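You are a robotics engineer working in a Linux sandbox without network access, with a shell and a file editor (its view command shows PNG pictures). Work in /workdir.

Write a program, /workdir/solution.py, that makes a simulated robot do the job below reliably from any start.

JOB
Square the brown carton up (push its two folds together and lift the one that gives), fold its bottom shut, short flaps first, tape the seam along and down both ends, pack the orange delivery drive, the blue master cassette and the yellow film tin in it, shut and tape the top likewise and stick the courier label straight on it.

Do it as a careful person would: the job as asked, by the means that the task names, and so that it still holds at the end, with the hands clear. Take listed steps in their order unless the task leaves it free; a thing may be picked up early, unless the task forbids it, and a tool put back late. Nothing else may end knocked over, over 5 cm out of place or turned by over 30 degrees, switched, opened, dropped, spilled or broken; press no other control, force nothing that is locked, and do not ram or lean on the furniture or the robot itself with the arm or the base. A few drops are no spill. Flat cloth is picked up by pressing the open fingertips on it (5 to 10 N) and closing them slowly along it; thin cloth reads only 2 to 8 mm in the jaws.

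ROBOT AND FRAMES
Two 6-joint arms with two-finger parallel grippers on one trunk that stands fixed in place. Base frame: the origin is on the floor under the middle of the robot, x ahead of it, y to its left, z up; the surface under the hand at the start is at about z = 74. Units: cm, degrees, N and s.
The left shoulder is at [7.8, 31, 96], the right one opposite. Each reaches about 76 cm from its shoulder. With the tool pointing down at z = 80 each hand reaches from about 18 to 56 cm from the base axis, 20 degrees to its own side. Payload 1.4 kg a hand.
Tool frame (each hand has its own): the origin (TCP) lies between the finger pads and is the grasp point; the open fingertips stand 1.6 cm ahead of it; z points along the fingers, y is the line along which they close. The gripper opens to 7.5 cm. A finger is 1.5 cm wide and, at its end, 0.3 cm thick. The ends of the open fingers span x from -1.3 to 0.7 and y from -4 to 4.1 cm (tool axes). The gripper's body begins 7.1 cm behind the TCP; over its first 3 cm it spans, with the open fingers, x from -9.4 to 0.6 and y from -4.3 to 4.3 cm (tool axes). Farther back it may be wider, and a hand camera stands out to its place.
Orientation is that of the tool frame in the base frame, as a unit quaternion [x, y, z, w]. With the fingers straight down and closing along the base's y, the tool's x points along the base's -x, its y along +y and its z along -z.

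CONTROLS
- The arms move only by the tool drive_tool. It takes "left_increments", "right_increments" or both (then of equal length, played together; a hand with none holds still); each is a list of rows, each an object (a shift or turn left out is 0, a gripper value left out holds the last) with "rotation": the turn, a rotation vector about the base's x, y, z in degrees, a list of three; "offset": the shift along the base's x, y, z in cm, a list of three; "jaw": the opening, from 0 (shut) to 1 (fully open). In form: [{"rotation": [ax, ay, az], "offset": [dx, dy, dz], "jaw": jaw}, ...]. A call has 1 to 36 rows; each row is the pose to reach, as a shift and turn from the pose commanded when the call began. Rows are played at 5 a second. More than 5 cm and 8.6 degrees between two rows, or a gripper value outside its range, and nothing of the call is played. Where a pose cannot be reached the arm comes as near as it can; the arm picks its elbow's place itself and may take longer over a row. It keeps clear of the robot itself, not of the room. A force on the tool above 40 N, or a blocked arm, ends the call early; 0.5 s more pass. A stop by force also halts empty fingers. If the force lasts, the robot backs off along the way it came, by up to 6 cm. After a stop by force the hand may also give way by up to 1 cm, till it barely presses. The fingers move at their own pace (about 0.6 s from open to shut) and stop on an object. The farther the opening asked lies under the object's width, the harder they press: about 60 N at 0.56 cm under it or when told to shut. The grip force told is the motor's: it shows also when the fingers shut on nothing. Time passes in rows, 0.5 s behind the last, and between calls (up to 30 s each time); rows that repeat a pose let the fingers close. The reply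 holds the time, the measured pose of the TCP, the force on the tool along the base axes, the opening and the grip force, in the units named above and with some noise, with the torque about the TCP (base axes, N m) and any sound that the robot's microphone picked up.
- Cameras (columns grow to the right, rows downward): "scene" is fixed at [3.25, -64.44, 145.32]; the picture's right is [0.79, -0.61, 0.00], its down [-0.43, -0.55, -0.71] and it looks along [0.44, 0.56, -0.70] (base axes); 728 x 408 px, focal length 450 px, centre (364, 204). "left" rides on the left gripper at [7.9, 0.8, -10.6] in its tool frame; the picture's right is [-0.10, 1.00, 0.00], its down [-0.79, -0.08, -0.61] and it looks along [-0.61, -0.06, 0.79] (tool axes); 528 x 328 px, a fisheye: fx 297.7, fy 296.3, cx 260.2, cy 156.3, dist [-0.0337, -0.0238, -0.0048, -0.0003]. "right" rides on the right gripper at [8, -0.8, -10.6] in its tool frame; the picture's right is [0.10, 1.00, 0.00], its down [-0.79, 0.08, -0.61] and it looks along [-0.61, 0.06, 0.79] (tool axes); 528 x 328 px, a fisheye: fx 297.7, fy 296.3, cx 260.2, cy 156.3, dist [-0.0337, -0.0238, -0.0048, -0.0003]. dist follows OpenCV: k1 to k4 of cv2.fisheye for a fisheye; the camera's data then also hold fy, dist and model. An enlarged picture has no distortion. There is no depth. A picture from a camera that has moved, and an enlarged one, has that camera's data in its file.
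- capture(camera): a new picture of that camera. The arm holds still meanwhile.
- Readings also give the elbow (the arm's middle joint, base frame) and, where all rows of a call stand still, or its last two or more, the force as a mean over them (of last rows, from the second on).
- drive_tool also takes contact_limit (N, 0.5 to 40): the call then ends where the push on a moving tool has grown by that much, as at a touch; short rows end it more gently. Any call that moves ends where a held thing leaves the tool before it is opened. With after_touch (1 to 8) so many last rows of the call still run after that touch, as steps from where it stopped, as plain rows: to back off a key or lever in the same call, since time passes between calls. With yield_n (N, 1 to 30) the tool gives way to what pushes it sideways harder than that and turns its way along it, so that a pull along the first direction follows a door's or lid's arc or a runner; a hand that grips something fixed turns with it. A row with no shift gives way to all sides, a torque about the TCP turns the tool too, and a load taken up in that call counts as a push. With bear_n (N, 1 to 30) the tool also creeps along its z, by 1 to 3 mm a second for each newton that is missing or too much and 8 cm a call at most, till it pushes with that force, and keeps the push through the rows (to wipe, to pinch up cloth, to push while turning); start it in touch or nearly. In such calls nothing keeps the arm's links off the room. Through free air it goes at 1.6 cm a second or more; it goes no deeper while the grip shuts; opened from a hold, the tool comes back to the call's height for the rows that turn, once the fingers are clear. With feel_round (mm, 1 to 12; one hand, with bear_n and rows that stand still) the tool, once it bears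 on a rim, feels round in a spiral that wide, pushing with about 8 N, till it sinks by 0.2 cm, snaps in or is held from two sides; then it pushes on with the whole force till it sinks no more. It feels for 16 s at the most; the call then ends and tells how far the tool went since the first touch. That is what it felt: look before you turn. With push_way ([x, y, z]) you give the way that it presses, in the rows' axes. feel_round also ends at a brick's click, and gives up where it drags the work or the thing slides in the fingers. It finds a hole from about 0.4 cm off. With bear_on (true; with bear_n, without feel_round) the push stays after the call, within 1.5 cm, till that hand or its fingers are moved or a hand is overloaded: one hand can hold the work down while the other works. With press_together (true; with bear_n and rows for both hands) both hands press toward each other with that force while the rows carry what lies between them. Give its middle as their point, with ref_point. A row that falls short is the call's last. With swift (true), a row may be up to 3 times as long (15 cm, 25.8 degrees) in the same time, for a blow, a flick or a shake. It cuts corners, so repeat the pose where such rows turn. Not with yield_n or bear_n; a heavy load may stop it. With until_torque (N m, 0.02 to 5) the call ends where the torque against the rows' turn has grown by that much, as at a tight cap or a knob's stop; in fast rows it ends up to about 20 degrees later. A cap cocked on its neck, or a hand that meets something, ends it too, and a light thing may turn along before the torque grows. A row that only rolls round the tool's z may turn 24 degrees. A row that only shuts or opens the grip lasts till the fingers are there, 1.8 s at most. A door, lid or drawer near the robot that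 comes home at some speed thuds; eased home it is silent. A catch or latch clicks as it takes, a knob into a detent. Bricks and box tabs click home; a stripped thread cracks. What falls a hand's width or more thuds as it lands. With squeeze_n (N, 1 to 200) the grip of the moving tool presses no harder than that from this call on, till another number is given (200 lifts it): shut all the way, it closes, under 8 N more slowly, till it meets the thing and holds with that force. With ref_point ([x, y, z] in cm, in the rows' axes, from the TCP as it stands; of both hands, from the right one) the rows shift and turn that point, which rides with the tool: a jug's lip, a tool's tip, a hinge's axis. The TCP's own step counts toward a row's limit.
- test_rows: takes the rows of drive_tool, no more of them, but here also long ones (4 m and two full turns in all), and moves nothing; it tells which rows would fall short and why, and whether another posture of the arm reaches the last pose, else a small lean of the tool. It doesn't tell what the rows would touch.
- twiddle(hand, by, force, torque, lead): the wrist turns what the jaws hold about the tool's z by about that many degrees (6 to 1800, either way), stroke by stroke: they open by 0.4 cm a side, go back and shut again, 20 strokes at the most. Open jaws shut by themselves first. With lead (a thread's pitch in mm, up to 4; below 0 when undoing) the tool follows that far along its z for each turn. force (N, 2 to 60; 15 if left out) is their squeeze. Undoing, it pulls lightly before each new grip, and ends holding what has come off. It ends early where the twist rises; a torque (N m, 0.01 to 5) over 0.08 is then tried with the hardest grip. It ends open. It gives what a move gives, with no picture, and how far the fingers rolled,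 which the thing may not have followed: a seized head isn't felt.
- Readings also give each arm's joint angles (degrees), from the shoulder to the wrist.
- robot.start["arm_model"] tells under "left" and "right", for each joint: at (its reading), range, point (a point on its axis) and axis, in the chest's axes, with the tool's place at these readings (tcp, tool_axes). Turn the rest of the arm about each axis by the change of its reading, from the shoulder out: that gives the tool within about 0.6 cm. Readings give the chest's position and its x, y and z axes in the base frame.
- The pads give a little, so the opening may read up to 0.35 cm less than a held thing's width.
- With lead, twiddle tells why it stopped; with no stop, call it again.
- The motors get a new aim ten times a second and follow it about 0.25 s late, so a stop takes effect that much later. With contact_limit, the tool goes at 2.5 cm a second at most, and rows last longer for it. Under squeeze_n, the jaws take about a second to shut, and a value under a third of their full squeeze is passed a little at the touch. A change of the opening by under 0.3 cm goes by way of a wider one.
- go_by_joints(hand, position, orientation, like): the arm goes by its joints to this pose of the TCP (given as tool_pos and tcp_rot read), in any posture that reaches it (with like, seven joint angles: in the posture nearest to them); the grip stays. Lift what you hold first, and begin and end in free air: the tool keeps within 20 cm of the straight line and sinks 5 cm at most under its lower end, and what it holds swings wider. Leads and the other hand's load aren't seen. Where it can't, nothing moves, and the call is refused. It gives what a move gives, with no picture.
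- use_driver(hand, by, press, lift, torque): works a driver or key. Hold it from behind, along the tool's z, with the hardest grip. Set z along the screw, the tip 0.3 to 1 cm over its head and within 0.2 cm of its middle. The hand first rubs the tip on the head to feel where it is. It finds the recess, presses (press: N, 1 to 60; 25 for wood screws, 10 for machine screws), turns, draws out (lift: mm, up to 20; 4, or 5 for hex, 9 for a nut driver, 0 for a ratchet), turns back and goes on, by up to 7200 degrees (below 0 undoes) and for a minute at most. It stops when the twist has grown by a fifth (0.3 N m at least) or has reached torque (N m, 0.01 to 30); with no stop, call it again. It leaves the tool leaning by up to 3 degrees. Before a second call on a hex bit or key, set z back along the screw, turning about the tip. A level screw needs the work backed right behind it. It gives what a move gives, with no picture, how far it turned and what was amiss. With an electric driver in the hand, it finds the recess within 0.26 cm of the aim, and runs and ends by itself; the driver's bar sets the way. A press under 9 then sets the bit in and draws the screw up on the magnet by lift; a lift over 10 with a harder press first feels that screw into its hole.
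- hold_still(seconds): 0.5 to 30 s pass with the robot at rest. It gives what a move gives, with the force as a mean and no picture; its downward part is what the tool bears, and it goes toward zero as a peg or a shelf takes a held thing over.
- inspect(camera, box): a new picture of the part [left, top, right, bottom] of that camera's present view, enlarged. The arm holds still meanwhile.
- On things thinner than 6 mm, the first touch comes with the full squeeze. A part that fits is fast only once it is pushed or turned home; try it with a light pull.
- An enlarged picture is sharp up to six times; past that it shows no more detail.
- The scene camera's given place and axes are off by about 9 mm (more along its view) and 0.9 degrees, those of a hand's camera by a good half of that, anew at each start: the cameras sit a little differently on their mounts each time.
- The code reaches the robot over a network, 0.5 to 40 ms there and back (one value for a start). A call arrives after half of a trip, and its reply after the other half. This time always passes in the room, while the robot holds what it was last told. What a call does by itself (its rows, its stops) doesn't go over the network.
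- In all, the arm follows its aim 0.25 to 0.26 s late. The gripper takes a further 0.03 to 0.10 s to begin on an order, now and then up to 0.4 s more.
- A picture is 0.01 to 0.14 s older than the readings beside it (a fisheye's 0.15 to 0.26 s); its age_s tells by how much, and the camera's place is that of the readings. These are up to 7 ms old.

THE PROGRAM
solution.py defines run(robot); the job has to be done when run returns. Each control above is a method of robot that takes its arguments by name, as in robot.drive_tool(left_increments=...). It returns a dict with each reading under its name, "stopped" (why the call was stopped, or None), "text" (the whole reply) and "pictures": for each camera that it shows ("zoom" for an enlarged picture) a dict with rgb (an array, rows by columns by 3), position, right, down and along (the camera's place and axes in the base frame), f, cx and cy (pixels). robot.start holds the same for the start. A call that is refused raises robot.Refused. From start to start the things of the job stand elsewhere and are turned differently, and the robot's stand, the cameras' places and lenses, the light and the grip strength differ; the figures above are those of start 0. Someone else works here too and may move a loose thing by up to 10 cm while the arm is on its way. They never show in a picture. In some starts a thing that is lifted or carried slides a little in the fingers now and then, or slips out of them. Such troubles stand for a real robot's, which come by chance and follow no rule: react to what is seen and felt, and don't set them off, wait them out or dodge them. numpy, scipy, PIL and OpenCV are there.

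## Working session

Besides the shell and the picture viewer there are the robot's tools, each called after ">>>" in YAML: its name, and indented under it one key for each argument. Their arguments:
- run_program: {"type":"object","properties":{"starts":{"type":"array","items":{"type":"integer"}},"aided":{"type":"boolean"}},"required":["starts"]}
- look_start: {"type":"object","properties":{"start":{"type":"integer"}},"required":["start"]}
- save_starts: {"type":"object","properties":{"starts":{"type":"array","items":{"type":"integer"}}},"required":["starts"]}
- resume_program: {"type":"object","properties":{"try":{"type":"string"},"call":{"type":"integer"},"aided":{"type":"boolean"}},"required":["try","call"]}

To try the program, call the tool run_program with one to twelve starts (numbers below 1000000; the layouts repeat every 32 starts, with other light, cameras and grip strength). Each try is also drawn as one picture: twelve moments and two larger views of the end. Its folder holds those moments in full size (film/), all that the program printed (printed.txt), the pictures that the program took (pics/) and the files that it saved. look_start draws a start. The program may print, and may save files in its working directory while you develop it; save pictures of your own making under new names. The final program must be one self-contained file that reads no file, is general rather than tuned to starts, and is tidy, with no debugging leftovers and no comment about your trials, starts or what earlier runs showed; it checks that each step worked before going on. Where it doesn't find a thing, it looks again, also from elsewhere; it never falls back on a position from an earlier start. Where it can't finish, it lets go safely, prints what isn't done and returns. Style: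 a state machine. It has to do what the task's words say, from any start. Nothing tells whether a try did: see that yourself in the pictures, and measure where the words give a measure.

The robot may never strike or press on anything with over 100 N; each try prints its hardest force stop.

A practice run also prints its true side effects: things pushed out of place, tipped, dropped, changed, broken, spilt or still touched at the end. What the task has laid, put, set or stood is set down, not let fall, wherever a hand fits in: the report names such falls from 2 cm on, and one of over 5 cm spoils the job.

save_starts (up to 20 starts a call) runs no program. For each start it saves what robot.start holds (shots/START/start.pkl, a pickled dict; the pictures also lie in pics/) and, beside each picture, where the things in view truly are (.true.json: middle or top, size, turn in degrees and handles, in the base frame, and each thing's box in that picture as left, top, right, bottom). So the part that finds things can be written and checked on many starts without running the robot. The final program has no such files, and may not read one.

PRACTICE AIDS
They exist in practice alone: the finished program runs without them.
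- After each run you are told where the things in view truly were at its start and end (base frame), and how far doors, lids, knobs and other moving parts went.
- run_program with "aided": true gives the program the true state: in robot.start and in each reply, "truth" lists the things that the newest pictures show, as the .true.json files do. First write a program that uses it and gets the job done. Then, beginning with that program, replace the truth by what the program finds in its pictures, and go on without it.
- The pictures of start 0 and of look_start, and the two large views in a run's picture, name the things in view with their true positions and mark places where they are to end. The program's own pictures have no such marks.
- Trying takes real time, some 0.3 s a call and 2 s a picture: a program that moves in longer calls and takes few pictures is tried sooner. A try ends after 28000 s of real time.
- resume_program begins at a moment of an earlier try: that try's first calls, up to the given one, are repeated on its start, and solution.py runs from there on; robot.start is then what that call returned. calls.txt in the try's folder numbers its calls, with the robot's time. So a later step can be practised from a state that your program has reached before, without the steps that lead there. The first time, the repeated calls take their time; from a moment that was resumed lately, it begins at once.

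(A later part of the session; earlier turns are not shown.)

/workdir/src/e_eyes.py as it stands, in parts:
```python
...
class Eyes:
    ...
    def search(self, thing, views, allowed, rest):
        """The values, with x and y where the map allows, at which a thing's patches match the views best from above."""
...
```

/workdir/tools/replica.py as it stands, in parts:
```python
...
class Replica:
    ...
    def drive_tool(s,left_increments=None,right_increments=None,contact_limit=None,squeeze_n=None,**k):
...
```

```bash
cd /workdir && cat > /tmp/oor.py <<'E'
import pickle,glob,re,collections
seen=collections.Counter()
for f in sorted(glob.glob('runs/0[5-7]*/rec.pkl')):
    rec=pickle.load(open(f,'rb'))
    for r in rec:
        t=r['reply'].get('text','')
        if 'out of reach' in t:
            n=max(len(r['args'].get(h+'_increments',[])) for h in('left','right'))
            L=[l for l in t.split('\n') if not l.startswith(('t:','left_','right_','chest'))]
            key=str(L)
            if key in seen: continue
            seen[key]+=1
            print(f[5:17],r['n'],'rows',n,[h[0] for h in('left','right') if h+'_increments' in r['args']],r['reply']['stopped'],L)
E
python3 /tmp/oor.py | cut -c1-520 | tail -14
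```

```text
068_start10/ 253 rows 4 ['r'] None ["right hand out of reach, approached as far as the arm can: row 4 (row 4: the arm would meet the robot's body; short by 0.9 cm and 1.0 degrees)", "right joints allow a turn about the tool's z of: [160.0, 0.0]"]
068_start9/r 228 rows 4 ['r'] None ["right hand out of reach, approached as far as the arm can: row 4 (row 4: the arm would meet the robot's body; short by 0.9 cm and 0.0 degrees)", "right joints allow a turn about the tool's z of: [150.0, 0.0]"]
071_start3/r 380 rows 12 ['l'] None ['left hand out of reach, approached as far as the arm can: row 6 (row 6: the arm would meet the other arm; short by 0.7 cm and 2.0 degrees)', "left joints allow a turn about the tool's z of: [0.0, -140.0]", 'the left forearm leant on something, up to 12 N', 'heard: rip', 'stops so far: 1, the hardest at 40 N']
074_start33/ 524 rows 13 ['r'] None ["right hand out of reach, approached as far as the arm can: row 8 (row 8: the arm would meet the robot's body; short by 1.3 cm and 5.0 degrees)", "right joints allow a turn about the tool's z of: [110.0, -130.0]"]
074_start33/ 545 rows 24 ['l'] None ['left hand out of reach, approached as far as the arm can: row 5 (row 5: the arm would meet the other arm; short by 1.6 cm and 9.0 degrees)', "left joints allow a turn about the tool's z of: [90.0, 0.0]"]
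074_start33/ 547 rows 3 ['r'] None ['right hand out of reach, approached as far as the arm can: row 3 (row 3: the arm would meet the other arm; short by 0.9 cm and 0.0 degrees)', "right joints allow a turn about the tool's z of: [0.0, 0.0]"]
074_start33/ 560 rows 24 ['l'] None ['left hand out of reach, approached as far as the arm can: row 4 (row 4: the arm would meet the other arm; short by 0.7 cm and 4.0 degrees)', "left joints allow a turn about the tool's z of: [90.0, 0.0]"]
074_start37/ 438 rows 3 ['l'] None ['left hand out of reach, approached as far as the arm can: row 3 (row 3: joint 3 at its end (1 is at the shoulder); short by 1.1 cm and 0.0 degrees)', "left joints allow a turn about the tool's z of: [20.0, -20.0]"]
074_start37/ 442 rows 18 ['l'] None ['left hand out of reach, approached as far as the arm can: row 1 (row 1: joint 3 at its end (1 is at the shoulder); short by 1.2 cm and 1.0 degrees)', "left joints allow a turn about the tool's z of: [20.0, -20.0]"]
076_start39/ 329 rows 1 ['r'] None ["right hand out of reach, approached as far as the arm can: row 1 (row 1: the arm can't take that pose from this posture; short by 0.0 cm and 3.0 degrees)", "right joints allow a turn about the tool's z of: [10.0, -220.0]"]
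076_start39/ 585 rows 3 ['r'] None ["right hand out of reach, approached as far as the arm can: row 3 (row 3: the arm would meet the robot's body; short by 0.3 cm and 1.0 degrees)", "right joints allow a turn about the tool's z of: [150.0, 0.0]"]
076_start42/ 264 rows 19 ['l'] None ['left hand out of reach, approached as far as the arm can: row 1 (row 1: the arm is stretched; short by 1.1 cm and 1.0 degrees)', "left joints allow a turn about the tool's z of: [30.0, -30.0]"]
076_start42/ 303 rows 31 ['l', 'r'] None ["left hand out of reach, approached as far as the arm can: row 1 (row 1: the arm would meet the robot's body; short by 0.8 cm and 0.0 degrees)", "left joints allow a turn about the tool's z of: [0.0, -70.0]", "right joints allow a turn about the tool's z of: [120.0, -120.0]"]
076_start42/ 338 rows 7 ['l'] None ["left hand out of reach, approached as far as the arm can: row 7 (row 7: the arm would meet the robot's body; short by 0.5 cm and 2.0 degrees)", "left joints allow a turn about the tool's z of: [0.0, -80.0]"]
```

```bash
cd /workdir && sed -n 110,214p src/z_dev.py; python3 - <<'E'
import json
L=json.load(open('/workdir/tools/layouts.json')); print(type(L), list(L)[:40] if isinstance(L,dict) else len(L)); print(str(L['0'] if isinstance(L,dict) else L[0])[:900])
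E
```

```text
    if abs(B.R[2, 2]) > 0.97: B = Pose(B.p + 4.98 * Z, turn(Z, wrap(heading(B.R[:, 0]) - 30, 180) + 30))
    for h in HANDS:
        gun = A.load[h][0] > 3; pt = Gun.TAPING_HOLD.inv() @ Gun.ROLLER if gun else TIP; p = B.inv() @ (A.pose(h) @ pt)
        if np.linalg.norm(p) < 25: t += '%s[%s] F%s w%.1f| ' % (h[0].upper(), f1(p), f1(B.R.T @ A.push(h, pt), 1 if gun else 0), A.width(h))
        if gun and 'red tape gun' in s.fresh:
            t += '%s ' % (A.reading.get('heard') or ''); g = s.T['red tape gun']; c = np.array(g['centre']); E = A.pose(h) @ Gun.TAPING_HOLD.inv()
            R = Rotation.align_vectors([unit(c - g['handles'][0])], [E.R @ unit(vec(9.35, 1.75, 0))])[0].as_matrix() @ E.R
            t += 'true %s a%.0f| ' % (f1(B.inv() @ (c + R @ vec(14.1, -5, 0))), heading((-R[2, 0], R[:, 0] @ B.R[:, 0])))
    log(t, s.carton())

def snapshot(job, state):
    A = job.arms; s, r, mv = A.robot, A.reading, A.__dict__.pop('move', None); A.robot = A.reading = None
    def enc(o):
        if isinstance(o, Pose): return ('Pose', o.__dict__)
        if isinstance(o, Thing): return ('Thing', o.name)
        if isinstance(o, dict): return {k: enc(v) for k, v in o.items()}
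        if isinstance(o, (list, tuple)): return [enc(v) for v in o]
        return o
    plain = lambda o: {k: enc(v) for k, v in o.__dict__.items() if not isinstance(v, (Arms, Pilot, Eyes)) and k not in ('robot', 'reading', 'model', 'gaps') and not callable(v)}
    d = dict(state=state, job=plain(job), arms=plain(A), pilot=plain(job.pilot), eyes=plain(job.eyes), bias={h: A.model[h].bias for h in HANDS},
             things={t.name: {k: v for k, v in t.__dict__.items() if k in ('values', 'lying', 'floored', 'short', 'long', 'taped', 'base')} for t in all_things(job)})
    s.rec[-1]['state'] = pickle.dumps(d); A.robot, A.reading = s, r
    if mv: A.move = mv
def all_things(job): return [v for v in job.__dict__.values() if isinstance(v, Thing)] + job.items
def restore(job, saved):
    d = pickle.loads(saved); names = {t.name: t for t in all_things(job)}
    def dec(o):
        if isinstance(o, tuple) and len(o) == 2 and isinstance(o[0], str): return Pose(**o[1]) if o[0] == 'Pose' else names[o[1]]
        if isinstance(o, dict): return {k: dec(v) for k, v in o.items()}
        if isinstance(o, list): return [dec(v) for v in o]
        return o
    for k, o in (('job', job), ('arms', job.arms), ('pilot', job.pilot), ('eyes', job.eyes)): o.__dict__.update(dec(d[k]))
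    for h in HANDS: job.arms.model[h].bias = d['bias'][h]
    for n, v in d['things'].items(): names[n].__dict__.update(v)
    A = job.arms; c = job.carton
    if len(c.values) > 4: c.long = 90 * (c.values[4] > 60); c.taped = bool(c.long); c.values = c.values[:4]
    if not A.robot.exact:
        rec = A.robot.rec
        for r in rec[max(k for k, r in enumerate(rec) if 'state' in r) + 1:]:
            for h in HANDS:
                if h + '_increments' in r['args']:
                    row, y = r['args'][h + '_increments'][-1], r['reply']; A.sent[h] = Pose(A.sent[h].p + row['offset'], from_rotvec(row['rotation']) @ A.sent[h].R)
                    if y['stopped']: A.sent[h] = Pose(y[h + '_tool_pos'], Rotation.from_quat(y[h + '_tcp_rot']).as_matrix())
        for h in HANDS:
            pt = Gun.TAPING_HOLD.inv() @ Gun.ROLLER if A.load[h][0] > 3 else TIP; P = A.pose(h); A.aim[h] = Pose(P.p, P.R, A.push(h, pt), pt)
    return d['state']

def trace_moves(job, states):
    A = job.arms; inner = A.move
    def move(*a, **k):
        import sys; f = sys._getframe(1).f_code.co_name
        for part in ([[x] for x in a] if f + '+' in states and a else [a]):
            try: inner(*part, **k)
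            finally:
                if f in states or f + '+' in states: status(job, f[:5])
    A.move = move

def drive(job, state, until=None):
    """Plain loop over the states, without retries."""
    while state:
        t0 = time.process_time(); name = state.__name__; state = state()
        status(job, '== %s cpu%.0f' % (name, time.process_time() - t0)); snapshot(job, state and state.__name__)
        if not REPLICA: job.arms.robot.save()
        if until and until(job, name): break

_choose = Pilot.choose
def _logged_choose(self, plan, *a, **k):
    import sys; choice, room = _choose(self, plan, *a, **k)
    if room < float(OPT.get('room', 0)): log('  ROOM %.1f' % room, plan.__qualname__.replace('.<locals>', '')[4:], {n: v if isinstance(v, str) else np.round(v).tolist() for n, v in choice.items()})
    return choice, room
Pilot.choose = _logged_choose
OPT = {}

_way = Pilot.way
def _logged_way(self, hand, *a):
    r = _way(self, hand, *a); self._lacks = getattr(self, '_lacks', {}); self._lacks[id(r[0][0])] = r[1]; return r
Pilot.way = _logged_way
_go = Pilot.go
def _logged_go(self, *a, **k):
    import sys; A = self.arms; own = A.__dict__.get('move'); inner = A.move; who = sys._getframe(1).f_code.co_name
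    def move(*steps, **kw):
        (h, p), = steps[0].items(); lack = self._lacks.get(id(p), 0)
        if lack > 3: log('  #%d LACK %.0f' % (A.robot.n, lack), who, h)
        inner(*steps, **kw)
    A.move = move
    try: _go(self, *a, **k)
    finally:
        del A.move; self.__dict__.pop('_lacks', None)
        if own: A.move = own
Pilot.go = _logged_go

def inspect_ends(job):
    """Orthographic pictures of both end walls, saved as ends.png."""
    c = job.carton; lid = job.facing(0, c.lid); out = []
    for end, hand in ((1, 'right'), (-1, 'left')):
        target = lid @ vec(10.35 * end, 0, -5)
        def plan(yaw, pitch):
            axes = lid.R @ turn(Z, yaw) @ turn(Y, -pitch) @ DOWN
            return [{hand: placing(vec(8.0, 0, -10.6) + 25 * turn(Y, -35) @ Z, target, axes)}]
        job.pilot.park()
        job.pilot.go(job.pilot.steps(plan, job.pilot.solids(), 7.5, yaw=(135, 125, 115, 105) if end > 0 else (0, -15, -30), pitch=(20, 10, 0))[0], {hand: 7.5})
        (v,) = job.eyes.look([hand]); g = slab([10.35 * end], np.arange(-8, 8, .07), np.arange(1.5, -11, -.07))
        im = v.sample(lid @ g.reshape(229, -1, 3).transpose(1, 0, 2)).astype(float)
        out.append(np.clip(im * 150 / np.median(im[60:120, 60:170, 0]), 0, 255)[:, :, ::-1])
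    cv2.imwrite('ends.png', np.hstack(out)); job.pilot.park()
<class 'dict'> ['0', '1', '2', '3', '4', '5', '6', '7', '8', '9', '10', '11']
{'carton': [39.50010266294887, -16.163159914622227, -121.0], 'feeder': [61.37540230041636, 12.497831166763014, -97.0], 'table': [21, -54], 'leaflet': [70.7, -20, -90], 'gun': [41.6, -41.85, 3]}
```

```bash
cd /workdir && cat > solution.py <<'E'
import numpy as np
def run(robot):
    def show(tag,r):
        print(tag,'t',r['t'],'L',r['left_tool_pos'],r['left_force'],'R',r['right_tool_pos'],r['right_tcp_rot'],[l for l in r['text'].split('\n') if not l.startswith(('t:','left_','right_','chest')) and 'allow' not in l])
        return r
    def line(d,n): return [dict(offset=(np.array(d)*(k+1)/n).tolist(),jaw=0) for k in range(n)]
    s=robot.start
    show('a',robot.drive_tool(left_increments=line((0,-12,0),6)))
    show('press',robot.drive_tool(left_increments=line((0,0,-23),20)))
    r0=show('r0',robot.drive_tool(right_increments=line((0,-12,0),6)))
    # out of reach
    r=show('far',robot.drive_tool(right_increments=line((36,0,0),8)))
    import re
    k=int(re.search(r'row (\d+)',r['text'])[1])
    show('back',robot.drive_tool(right_increments=line((-4.5*k,0,0),8)))
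    show('gbj',robot.go_by_joints(hand='right',position=r0['right_tool_pos'],orientation=r0['right_tcp_rot'],like=r0['right_joint angles']))
    show('gbj',robot.go_by_joints(hand='right',position=r0['right_tool_pos'],orientation=r0['right_tcp_rot'],like=r0['right_joint angles']))
    r=show('near',robot.drive_tool(right_increments=line((-24,20,0),7)))
    k=int(re.search(r'row (\d+)',r['text'])[1])
    show('back',robot.drive_tool(right_increments=line((24/7*k,-20/7*k,0),8)))
    show('gbj',robot.go_by_joints(hand='right',position=r0['right_tool_pos'],orientation=r0['right_tcp_rot'],like=r0['right_joint angles']))
    show('touch',robot.drive_tool(right_increments=line((-6,0,-23),20),contact_limit=8))
    show('left0',robot.drive_tool(left_increments=line((0,0,0),2)))
    show('leftup',robot.drive_tool(left_increments=line((0,0,10),5)))
E
```

```text
(no output)
```

>>> run_program:
  starts: [0]
  aided: true

```text
start 0: the program crashed; ended at 15 s after 8 calls; force stops 0; side effects: none; picture: runs/077_start0/film.png
truly, at the start (base frame, cm): brown carton middle [39.5, -16.2, 74.2], turned -121.0 degrees; orange delivery drive middle [34.5, 9.1, 75.0], turned -132.0 degrees; brown carton inside top [35.9, -14.0, 80.8], turned -121.0 degrees; blue master cassette middle [55.0, -1.7, 74.8], turned 68.0 degrees; yellow film tin middle [45.7, 2.4, 75.0], turned -41.0 degrees; courier label middle [58.1, 12.9, 81.5], turned -97.0 degrees; brown carton left wall middle [41.3, -13.2, 74.8], turned to 2.0 degrees (shut 90.0, open 0.0); brown carton back wall middle [32.8, -27.3, 75.0], turned to 178.0 degrees (shut 90.0, open 0.0); brown carton front top flap middle [46.5, -20.4, 74.2], turned to 0.0 degrees (shut 90.0, open 0.0); brown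 carton left top flap middle [48.0, -17.2, 74.8], turned to 0.0 degrees (shut 90.0, open 0.0); brown carton front bottom flap middle [32.6, -12.0, 74.2], turned to 0.0 degrees (shut 90.0, open 0.0); yellow t-shirt middle [47.8, 56.3, 77.2], its own corners (two of the hem, then the upper outer ends) [[45.4, 53.6, 74.1], [46.4, 59.4, 74.1], [44.9, 65.4, 74.1], [52.4, 51.6, 74.1]], the middle of its top edge [49.0, 58.0, 79.8], 20% lying open; brown carton left bottom flap middle [34.7, -9.2, 74.8], turned to 0.0 degrees (shut 90.0, open 0.0); brown carton back top flap middle [39.8, -31.5, 75.0], turned to 0.0 degrees (shut 90.0, open 0.0); brown carton back bottom flap middle [25.9, -23.1, 75.0], turned to 0.0 degrees (shut 90.0, open 0.0); brown carton right wall middle [31.0, -30.4, 74.4], turned to 2.0 degrees (shut 90.0, open 0.0)
truly, at the end (base frame, cm): brown carton middle [39.5, -16.2, 74.2], turned -121.0 degrees; orange delivery drive middle [34.5, 9.1, 75.0], turned -132.0 degrees; brown carton inside top [35.9, -14.0, 80.8], turned -121.0 degrees; blue master cassette middle [55.0, -1.7, 74.8], turned 68.0 degrees; yellow film tin middle [45.7, 2.4, 75.0], turned -41.0 degrees; courier label middle [58.1, 12.9, 81.5], turned -97.0 degrees; yellow t-shirt middle [47.8, 56.3, 77.2], its own corners (two of the hem, then the upper outer ends) [[45.4, 53.6, 74.1], [46.4, 59.4, 74.1], [44.9, 65.4, 74.1], [52.4, 51.6, 74.1]], the middle of its top edge [49.0, 58.0, 79.8], 20% lying open; brown carton back bottom flap middle [25.9, -23.1, 75.0], turned to 0.0 degrees (shut 90.0, open 0.0); brown carton right bottom flap middle [24.4, -26.4, 74.4], turned to -0.0 degrees (shut 90.0, open 0.0); brown carton front bottom flap middle [32.6, -12.0, 74.2], turned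 to 0.0 degrees (shut 90.0, open 0.0); brown carton left bottom flap middle [34.7, -9.2, 74.8], turned to 0.0 degrees (shut 90.0, open 0.0); brown carton back wall middle [32.8, -27.3, 75.0], turned to 178.0 degrees (shut 90.0, open 0.0); brown carton right wall middle [31.0, -30.4, 74.4], turned to 2.0 degrees (shut 90.0, open 0.0); brown carton left wall middle [41.3, -13.2, 74.8], turned to 2.0 degrees (shut 90.0, open 0.0); label feeder middle [61.4, 12.5, 77.7], turned -97.0 degrees; brown carton back top flap middle [39.8, -31.5, 75.0], turned to 0.0 degrees (shut 90.0, open 0.0)
truly, parts that move: brown carton left wall turns from 90 (shut) to 0 (open) degrees: 2 at the start, 2 to 2 on the way, 2 at the end; brown carton back wall turns from 90 (shut) to 0 (open) degrees: 178 at the start, 178 to 178 on the way, 178 at the end; brown carton front top flap turns from 90 (shut) to 0 (open) degrees: 0 at the start, 0 to 0 on the way, 0 at the end; brown carton left top flap turns from 90 (shut) to 0 (open) degrees: 0 at the start, 0 to 0 on the way, 0 at the end; brown carton front bottom flap turns from 90 (shut) to 0 (open) degrees: 0 at the start, 0 to 0 on the way, 0 at the end; brown carton left bottom flap turns from 90 (shut) to 0 (open) degrees: 0 at the start, 0 to 0 on the way, 0 at the end; brown carton back top flap turns from 90 (shut) to 0 (open) degrees: 0 at the start, 0 to 0 on the way, 0 at the end; brown carton back bottom flap turns from 90 (shut) to 0 (open) degrees: 0 at the start, 0 to 0 on the way, 0 at the end
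a t 1.8 L [35.32, 36.73, 95.32] [3.3, 0.8, 0.7] R [37.75, -19.11, 95.51] [0.0, 1.0, 0.004, 0.001] []
press t 6.3 L [35.55, 36.54, 75.48] [-2.8, -1.7, 22.8] R [37.75, -19.1, 95.51] [-0.001, 1.0, 0.004, 0.001] []
r0 t 8.0 L [35.54, 36.54, 75.49] [-3.2, -0.7, 21.3] R [37.63, -31.15, 95.27] [0.002, 1.0, 0.002, -0.003] []
far t 9.2 L [35.56, 36.54, 75.49] [-2.7, -0.3, 21.2] R [48.58, -31.31, 95.14] [0.001, 1.0, 0.002, 0.024] ['right hand out of reach, approached as far as the arm can: row 3 (row 3: joint 4 at its end (1 is at the shoulder); short by 3.4 cm and 0.0 degrees)']
back t 11.3 L [35.56, 36.54, 75.49] [-1.5, -0.4, 22.2] R [34.25, -31.02, 95.11] [0.001, 1.0, 0.003, 0.001] []
gbj t 12.1 L [35.56, 36.55, 75.49] [-1.9, -1.4, 20.8] R [37.6, -31.09, 95.29] [0.001, 1.0, 0.003, 0.002] []
gbj t 12.8 L [35.56, 36.55, 75.49] [-1.8, -1.4, 21.0] R [37.63, -31.1, 95.3] [0.001, 1.0, 0.003, 0.003] []
near t 14.8 L [35.56, 36.55, 75.49] [-0.7, -1.8, 21.5] R [13.65, -10.97, 95.28] [0.001, 1.0, 0.006, -0.007] []
Traceback (most recent call last):
  File "solution.py", line 19, in run
    k=int(re.search(r'row (\d+)',r['text'])[1])
          ~~~~~~~~~~~~~~~~~~~~~~~~~~~~~~~~~^^^
TypeError: 'NoneType' object is not subscriptable
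```

```bash
cd /workdir && cat > solution.py <<'E'
import numpy as np
def run(robot):
    def show(tag,r):
        print(tag,'t',r['t'],'L',r['left_tool_pos'],r['left_force'],'R',r['right_tool_pos'],r['right_force'],[l[:150] for l in r['text'].split('\n') if not l.startswith(('t:','left_','right_','chest')) and 'allow' not in l])
        return r
    def line(d,n): return [dict(offset=(np.array(d)*(k+1)/n).tolist(),jaw=0) for k in range(n)]
    s=robot.start
    show('a',robot.drive_tool(left_increments=line((0,-12,0),6)))
    show('press',robot.drive_tool(left_increments=line((0,0,-23),20)))
    r0=show('r0',robot.drive_tool(right_increments=line((0,-12,0),6)))
    for d in ((3,0,0),(-3,0,0),(0,3,0),(0,-3,0),(0,0,3),(0,0,-3)):
        robot.drive_tool(right_increments=line(d,3))
        show('drv',robot.drive_tool(right_increments=line(-np.array(d),3)))
    for d in ((3,0,0),(-3,0,0),(0,3,0),(0,-3,0),(0,0,3),(0,0,-3)):
        robot.drive_tool(right_increments=line(d,3))
        show('gbj',robot.go_by_joints(hand='right',position=[37.74,-31.09,95.51],orientation=s['right_tcp_rot'],like=r0['right_joint angles']))
    show('touch',robot.drive_tool(right_increments=line((-6,8,-23),20),contact_limit=8))
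    show('left0',robot.drive_tool(left_increments=line((0,0,0),2)))
    show('leftup',robot.drive_tool(left_increments=line((0,0,10),5)))
E
```

```text
(no output)
```

>>> run_program:
  starts: [0]
  aided: true

```text
start 0: the program ran to its end; ended at 45 s after 30 calls; force stops 0; side effects: none; picture: runs/078_start0/film.png
truly, at the start (base frame, cm): brown carton middle [39.5, -16.2, 74.2], turned -121.0 degrees; orange delivery drive middle [34.5, 9.1, 75.0], turned -132.0 degrees; brown carton inside top [35.9, -14.0, 80.8], turned -121.0 degrees; blue master cassette middle [55.0, -1.7, 74.8], turned 68.0 degrees; yellow film tin middle [45.7, 2.4, 75.0], turned -41.0 degrees; courier label middle [58.1, 12.9, 81.5], turned -97.0 degrees; brown carton left wall middle [41.3, -13.2, 74.8], turned to 2.0 degrees (shut 90.0, open 0.0); brown carton back wall middle [32.8, -27.3, 75.0], turned to 178.0 degrees (shut 90.0, open 0.0); brown carton front top flap middle [46.5, -20.4, 74.2], turned to 0.0 degrees (shut 90.0, open 0.0); brown carton left top flap middle [48.0, -17.2, 74.8], turned to 0.0 degrees (shut 90.0, open 0.0); brown carton front bottom flap middle [32.6, -12.0, 74.2], turned to 0.0 degrees (shut 90.0, open 0.0); yellow t-shirt middle [47.8, 56.3, 77.2], its own corners (two of the hem, then the upper outer ends) [[45.4, 53.6, 74.1], [46.4, 59.4, 74.1], [44.9, 65.4, 74.1], [52.4, 51.6, 74.1]], the middle of its top edge [49.0, 58.0, 79.8], 20% lying open; brown carton left bottom flap middle [34.7, -9.2, 74.8], turned to 0.0 degrees (shut 90.0, open 0.0); brown carton back top flap middle [39.8, -31.5, 75.0], turned to 0.0 degrees (shut 90.0, open 0.0); brown carton back bottom flap middle [25.9, -23.1, 75.0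], turned to 0.0 degrees (shut 90.0, open 0.0); brown carton right wall middle [31.0, -30.4, 74.4], turned to 2.0 degrees (shut 90.0, open 0.0)
truly, at the end (base frame, cm): brown carton middle [39.5, -16.2, 74.2], turned -121.0 degrees; orange delivery drive middle [34.5, 9.1, 75.0], turned -132.0 degrees; brown carton inside top [35.9, -14.0, 80.8], turned -121.0 degrees; blue master cassette middle [55.0, -1.7, 74.8], turned 68.0 degrees; yellow film tin middle [45.7, 2.4, 75.0], turned -41.0 degrees; courier label middle [58.1, 12.9, 81.5], turned -97.0 degrees; brown carton back wall middle [32.8, -27.3, 75.0], turned to 178.0 degrees (shut 90.0, open 0.0); brown carton right wall middle [31.0, -30.4, 74.4], turned to 2.0 degrees (shut 90.0, open 0.0); brown carton back bottom flap middle [25.9, -23.1, 75.0], turned to 0.0 degrees (shut 90.0, open 0.0); brown carton right bottom flap middle [24.4, -26.4, 74.4], turned to 0.0 degrees (shut 90.0, open 0.0); brown carton back top flap middle [39.8, -31.5, 75.0], turned to 0.0 degrees (shut 90.0, open 0.0); brown carton right top flap middle [37.7, -34.3, 74.4], turned to -0.0 degrees (shut 90.0, open 0.0); brown carton front bottom flap middle [32.6, -12.0, 74.2], turned to 0.0 degrees (shut 90.0, open 0.0); brown carton front top flap middle [46.5, -20.4, 74.2], turned to 0.0 degrees (shut 90.0, open 0.0); brown carton left wall middle [41.3, -13.2, 74.8], turned to 2.0 degrees (shut 90.0, open 0.0); brown carton left bottom flap middle [34.7, -9.2, 74.8], turned to 0.0 degrees (shut 90.0, open 0.0)
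truly, parts that move: brown carton left wall turns from 90 (shut) to 0 (open) degrees: 2 at the start, 2 to 2 on the way, 2 at the end; brown carton back wall turns from 90 (shut) to 0 (open) degrees: 178 at the start, 178 to 178 on the way, 178 at the end; brown carton front top flap turns from 90 (shut) to 0 (open) degrees: 0 at the start, 0 to 0 on the way, 0 at the end; brown carton left top flap turns from 90 (shut) to 0 (open) degrees: 0 at the start, 0 to 0 on the way, 0 at the end; brown carton front bottom flap turns from 90 (shut) to 0 (open) degrees: 0 at the start, 0 to 0 on the way, 0 at the end; brown carton left bottom flap turns from 90 (shut) to 0 (open) degrees: 0 at the start, 0 to 0 on the way, 0 at the end; brown carton back top flap turns from 90 (shut) to 0 (open) degrees: 0 at the start, 0 to 0 on the way, 0 at the end; brown carton back bottom flap turns from 90 (shut) to 0 (open) degrees: 0 at the start, 0 to 0 on the way, 0 at the end
a t 1.8 L [35.3, 36.62, 95.32] [0.3, 0.6, -0.1] R [37.75, -19.1, 95.51] [-0.5, -0.2, 0.3] []
press t 6.3 L [35.53, 36.5, 75.48] [-3.5, -1.5, 22.2] R [37.75, -19.1, 95.51] [-0.1, -0.6, -0.4] []
r0 t 8.0 L [35.51, 36.54, 75.49] [-3.5, -0.5, 21.9] R [37.62, -31.14, 95.25] [2.1, 0.1, 0.0] []
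drv t 10.3 L [35.51, 36.55, 75.49] [-2.5, -2.4, 21.4] R [37.64, -31.19, 95.36] [4.0, 0.1, 0.9] []
drv t 12.5 L [35.51, 36.55, 75.49] [-2.1, -1.0, 20.8] R [37.74, -31.15, 95.58] [-4.0, -0.1, -1.9] []
drv t 14.8 L [35.51, 36.55, 75.49] [-3.0, -0.9, 22.0] R [37.8, -31.13, 95.61] [-1.0, 0.2, -0.3] []
drv t 17.0 L [35.51, 36.53, 75.47] [-2.8, -1.0, 21.5] R [37.65, -31.21, 95.46] [-1.6, -0.7, -0.7] []
drv t 19.3 L [35.52, 36.52, 75.47] [-2.7, -0.8, 21.1] R [37.74, -31.26, 95.6] [2.2, 0.6, 2.4] []
drv t 21.6 L [35.51, 36.52, 75.47] [-2.5, -0.9, 21.4] R [37.74, -31.13, 95.17] [-0.1, 0.7, -1.0] []
gbj t 23.5 L [35.51, 36.53, 75.47] [-1.3, -0.8, 22.9] R [37.71, -31.17, 95.39] [3.2, 0.1, 0.3] []
gbj t 25.5 L [35.51, 36.53, 75.47] [-2.2, -1.1, 20.7] R [37.75, -31.23, 95.57] [-2.9, -0.4, -1.6] []
gbj t 27.4 L [35.52, 36.49, 75.47] [-2.4, -0.5, 22.0] R [37.75, -31.15, 95.56] [0.0, 0.0, 0.6] []
gbj t 29.3 L [35.51, 36.53, 75.47] [-1.7, -1.3, 21.8] R [37.85, -31.26, 95.49] [1.6, -0.5, 0.8] []
gbj t 31.2 L [35.51, 36.54, 75.47] [-1.8, -1.3, 21.3] R [37.71, -31.21, 95.55] [1.2, -0.7, 0.0] []
gbj t 33.1 L [35.51, 36.54, 75.47] [-0.9, -0.3, 21.1] R [37.71, -31.22, 95.18] [1.0, 0.7, -1.4] []
touch t 42.5 L [35.28, 36.49, 75.78] [0.8, 0.0, -0.5] R [32.86, -24.67, 76.84] [0.1, 0.2, 0.2] ["stopped in row 18 (right hand): the force on the tool changed by as much as was asked; the commanded pose now lies on the row's line, as far along as "]
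left0 t 43.5 L [35.45, 36.53, 75.73] [1.1, -0.5, 0.2] R [32.8, -24.62, 76.84] [-0.9, 0.3, -0.5] []
leftup t 45.0 L [35.45, 36.52, 85.26] [-0.1, 0.0, -1.4] R [32.79, -24.62, 76.84] [-0.2, 0.2, -0.5] []
```

```bash
cd /workdir && grep -n -A52 'def popping' old/src_1145/f_job.py; cat tools/pp.py; cat exp/p2.py exp/r5.py; grep -h -E '== (square_up|widen|stand_up)|!! .*(square|widen|stand)' runs/076_start3[2368]/log.txt runs/076_start42/log.txt | cut -c1-170
```

```text
394:    def popping(anchor, span=33.0):
395-        """Steps that slide the fingertips against the flat carton's folds, lift the right one and push ever harder.
396-
397-        The walls give only to a push right on the creases, whose heights the slanted fingers take from the table.
398-        """
399-        def step(angle, length, push, up=0.0, slid=0.0, tilt=50):
400-            along = turn(X, -angle) @ -Y
401-            return {"left": finger("left", (0, -slid, 0.2 + up), 10, tilt, 0.9 * push * along[1] * Y - (2.5 + 0.15 * push) * (up == 0) * Z),
402-                    "right": finger("right", length * along + (0.4 + up) * Z, 10, 30, -push * along - 3 * (angle + up == 0) * Z)}
403-
404-        folds = [20 * X + 13 * spoke(corner) for corner in (45, 60, 75, 88, 100, 75, 55, 42)]
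405-        phases = ([step(0, 36.8, 0, up, tilt=-5) for up in (4, 0)], [step(0, 36.8, push, slid=3.2, tilt=-5) for push in (1, 5)],
406-                  [step(angle, span, 5) for angle in (0, 4, 8, 12)], [step(12, span, push) for push in range(8, 25, 3)],
407-                  [step(heading(fold), np.linalg.norm(fold) + span - 33, push) for fold, push in zip(folds, (5, 5, 5, 5, 5, 2, 1, 0))],
408-                  [step(14, 34, 0, 3)])
409-        return [within(anchor, *phase) for phase in phases]
410-
411-    @staticmethod
412-    def widening(anchor, corner):
413-        """Steps that come down beside the partly opened carton, push its raised fold on past square, and let go."""
414-        def step(angle, push=0.0):
415-            c, s, _ = spoke(angle)
416-            return {"left": finger("left", 0.1 * Z, 10, 50, vec(0, -0.6 * push / s, -4)),
417-                    "right": finger("right", (0, -21 - 13 * c, max(13 * s - 2.3, 0.8)), 10, -3, push / s * Y)}
418-
419-        def away(y):
420-            return {"left": finger("left", (0, 3.5, 5), 10, 50), "right": finger("right", (0, y, 14), 10, 0)}
421-
422-        return within(anchor, away(-36), step(corner), *(step(angle, 3.6) for angle in np.linspace(corner, 100, 5)),
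423-                      step(70, 1), step(52), away(-31))
424-
425-    def pop(self, anchor):
426-        """Push the folds together till the creases give, and take the rising fold on past square."""
427-        arms = self.arms
428-
429-        def span():
430-            return np.linalg.norm(arms.tip("left") - arms.tip("right"))
431-
432-        def from_here():
433-            if not 30.0 < span() < 34.5:
434-                raise Trouble("the flat carton is not between the fingertips")
435-            return self.popping(Pose((*arms.tip("left")[:2], TABLE), anchor.R), span())[2:]
436-
437-        (over, down), close, *_ = self.popping(anchor)
438-        self.pilot.go(over, {"left": 0, "right": next(self.gaps)})
439-        arms.move(down, speed=6)
440-        arms.move(*close, speed=3)
441-        arms.move(from_here()[0][0])
442-        lift, harder, arc, away = from_here()
443-        arms.move(*lift, speed=4)
444-        for step in harder:
445-            before = span()
446-            arms.move(step, speed=4, dwell=2)
# pp.py run starts: pop attempts
import sys,re
exec(open('/workdir/tools/play.py').read())
run=int(sys.argv[1])
for st in map(int,sys.argv[2:]):
    P=Play(run,st); out=[]
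    for k0 in map(int,re.findall(r'#(\d+) t\d+ == lay_out',open(rundir((run,st))+'/log.txt').read())):
        P.state(k0); prev=None
        for k in range(k0+1,k0+12):
            r=P.rec.get(k)
            if not r or r['name']!='drive_tool': continue
            P.A.reading=r['reply']; B,th=true_box(truth_upto(P.rec,k),set(truth_of(r)))
            l,rt=P.A.tip('left'),P.A.tip('right'); F=level(*B.p[:2],heading(B.R[:,0])-90).inv()
            if prev and rt[2]>79: print(st,k,prev,'-> roll %.0f'%math.degrees(math.asin(B.R[2,0]))); break
            if rt[2]<75.5: prev='w%.2f L%s R%s Fy %.0f %.0f tilt %.0f'%(P.A.width('right'),f1(F@l),f1(F@rt),P.A.push('left')[1],P.A.push('right')[1],math.degrees(math.asin(P.A.pose('right').R[1,2])))
exec(open('/workdir/exp/a2.py').read())
def trial(job,s,al,l0,l1,r0,rel):
    A=job.arms; c=job.carton; c.values=true_values(s.T,s.fresh,c)
    an=c.frame@Pose(11.6*X,turn(Z,-90))
    def st(a,F,span,z=.1,dn=0):
        d=turn(X,-a)@-Y; k=a/al
        return within(an,{'left':finger('left',z*Z,10,l0+k*(l1-l0),vec(0,.6*F*d[1],(-3-.3*F)*(z<1))),'right':finger('right',span*d+z*Z,10,r0+k*(rel-al-r0),-F*d-dn*Z)})[0]
    job.pilot.go(st(0,0,36.4,4),dict.fromkeys(HANDS,0)); A.move(st(0,0,36.4,dn=2),speed=6); A.move(st(0,1,33,dn=2),st(0,8,33,dn=2),speed=3)
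    span=np.linalg.norm(A.tip('left')-A.tip('right')); an=Pose((*A.tip('left')[:2],TABLE),an.R)
    A.move(st(5,8,span),speed=3); A.move(*(st(a,8,span) for a in np.linspace(5,al,4)),speed=6); o=[]
    for F in range(10,37,2):
        A.move(st(al,F,span),speed=4); B,th=true_box(s.T,s.fresh)
        o.append('F%d/%.0f a%.0f th%.1f e%.1f'%(F,np.linalg.norm(A.push('right')),-math.degrees(math.asin(B.R[2,0])),th,(B.inv()@A.tip('right'))[1]))
        if th>4 or B.p[2]<75: break
    log((al,l0,l1,r0,rel),'span %.1f'%span,o[0],'|',*o[-2:]); status(job)
def main(s):
    job=Job(s); restore(job,s.saved)
    q=open('/workdir/tmp/queue.txt').read().split('\n'); open('/workdir/tmp/queue.txt','w').write('\n'.join(q[1:]))
    trial(job,s,*eval(q[0]))
def main(s):
    job=Job(s); E=job.eyes; R=s._r; lay=R.lay; m=R.m; c=job.carton; th=float(OPT.get('th',42))
    def measure(thing,hands=None): thing.values=true_values(s.T,s.fresh,thing)
    for t in all_things(job): measure(t)
    E.locate=measure; job.flat_place=level(44,-3,0)
    for k,t in enumerate(job.items):
        b=m.body(TRUE_NAME[t.name]); R.d.qpos[m.jnt_qposadr[b.jntadr[0]]:][:2]=(.45,.5+.12*k)
    R.put(level(44,-5,90)@Pose(.4*Z,turn(X,90))@Pose(6.5*spoke(180-th)),th); s.hold_still(seconds=.1)
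    for t in all_things(job): measure(t)
    t0=c.values[3]; c.values+=R.rng.normal(0,1,4)*(.4,.3,.7,.7)
    trace_moves(job,OPT.get('t','').split(','))
    try: job.stand_up()
    finally: log('!%.0f'%t0,s.carton()[4:])
#138 t174 == square_up L[11.7,16.0,-8.5] F0,-1,0 w7.5| R[-9.4,20.0,-10.4] F-1,0,0 w7.5|  box 42.6,-10.8,76.5 y-2 r-0 p90 th20
!! #149 widen: the carton did not open
#180 t234 == widen L[7.5,14.0,-8.5] F0,-2,0 w7.5| R[-13.7,17.8,-10.2] F0,0,-0 w7.5|  box 42.4,-5.2,78.8 y-0 r0 p90 th43 top 1/0/0/0
#193 t262 == stand_up L[11.0,10.0,8.5] F0,-0,-1 w7.5| R[-11.5,13.6,8.2] F-0,-0,0 w7.5|  box 39.9,-1.0,85.4 y6 r0 p-180 th86 bot 54/34/-1/0 top 1/0/1/0
#126 t154 == square_up L[11.7,16.0,-7.7] F0,-0,0 w7.5| R[-8.9,20.0,-10.9] F-1,1,-0 w7.5|  box 42.2,-10.8,76.5 y1 r0 p90 th19
#137 t175 == widen L[8.0,13.5,-7.9] F0,1,0 w7.5| R[-12.9,18.1,-11.2] F0,-0,-0 w7.5|  box 42.1,-7.7,78.5 y1 r0 p90 th40
#150 t203 == stand_up L[12.6,9.9,8.3] F0,0,0 w7.5| R[-9.7,13.4,8.5] F-0,-0,-1 w7.5|  box 40.0,-2.6,85.4 y6 r0 p180 th85 bot 52/38/-1/-1 top 0/0/1/0
!! #144 square_up: the carton did not open
#200 t237 == square_up  box 44.7,-11.1,76.6 y2 r0 p90 th20
!! #211 widen: the carton did not open
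#242 t296 == widen L[10.6,18.1,-11.5] F-0,-1,0 w7.5|  box 44.4,-5.5,78.7 y3 r0 p90 th42
#255 t323 == stand_up L[10.7,9.9,8.6] F-0,-0,-2 w7.4| R[-10.9,14.9,8.4] F0,-0,-1 w7.5|  box 42.1,-0.3,85.4 y10 r0 p-180 th81 bot 37/29/-3/-1
#120 t140 == square_up  box 45.1,-10.9,76.5 y2 r-0 p90 th20
!! #131 widen: the carton did not open
#161 t197 == widen L[10.5,17.6,-11.6] F0,2,0 w7.5| R[-12.9,17.9,-11.7] F0,0,-0 w7.5|  box 44.9,-5.2,78.7 y2 r0 p90 th42
#174 t225 == stand_up L[11.7,10.8,8.4] F-0,-0,-1 w7.5| R[-10.3,15.2,8.2] F-0,-1,0 w7.5|  box 42.8,-1.2,85.4 y8 r-0 p-180 th83 bot 42/31/-2/-1
!! #143 square_up: the carton did not open
#194 t231 == square_up R[-3.4,19.4,-14.2] F-0,-2,0 w7.5|  box 39.9,-15.8,77.5 y1 r0 p90 th29
#205 t250 == widen L[9.3,14.4,-6.9] F-0,-2,0 w7.5| R[-11.3,18.4,-12.5] F1,-2,-0 w7.5|  box 39.8,-13.5,78.6 y2 r0 p90 th40
!! #260 stand_up: the carton was not found
#300 t376 == widen L[12.8,17.9,-8.5] F-0,-1,0 w7.5| R[-7.8,18.2,-15.0] F0,-3,0 w7.5|  box 42.0,-3.8,79.0 y13 r0 p90 th45 bot 0/0/1/0 top 0/0/1?/0
!! #303 stand_up: a pose was out of reach
#337 t423 == widen L[12.4,17.8,-8.8] F-0,-1,1 w7.5| R[-7.8,18.1,-14.8] F0,-2,0 w7.5|  box 41.6,-2.1,78.9 y13 r0 p90 th45 bot 0/0/1/0 top 0/0/1?/0
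!! #338 stand_up: a pose was out of reach
!! #363 widen: stopped in row 8 (left hand): the force on the tool passed its limit at 40 N (the readings are from after the stop); the commanded pose is now the measured
!! #364 Not done: widen and the steps after it.
```

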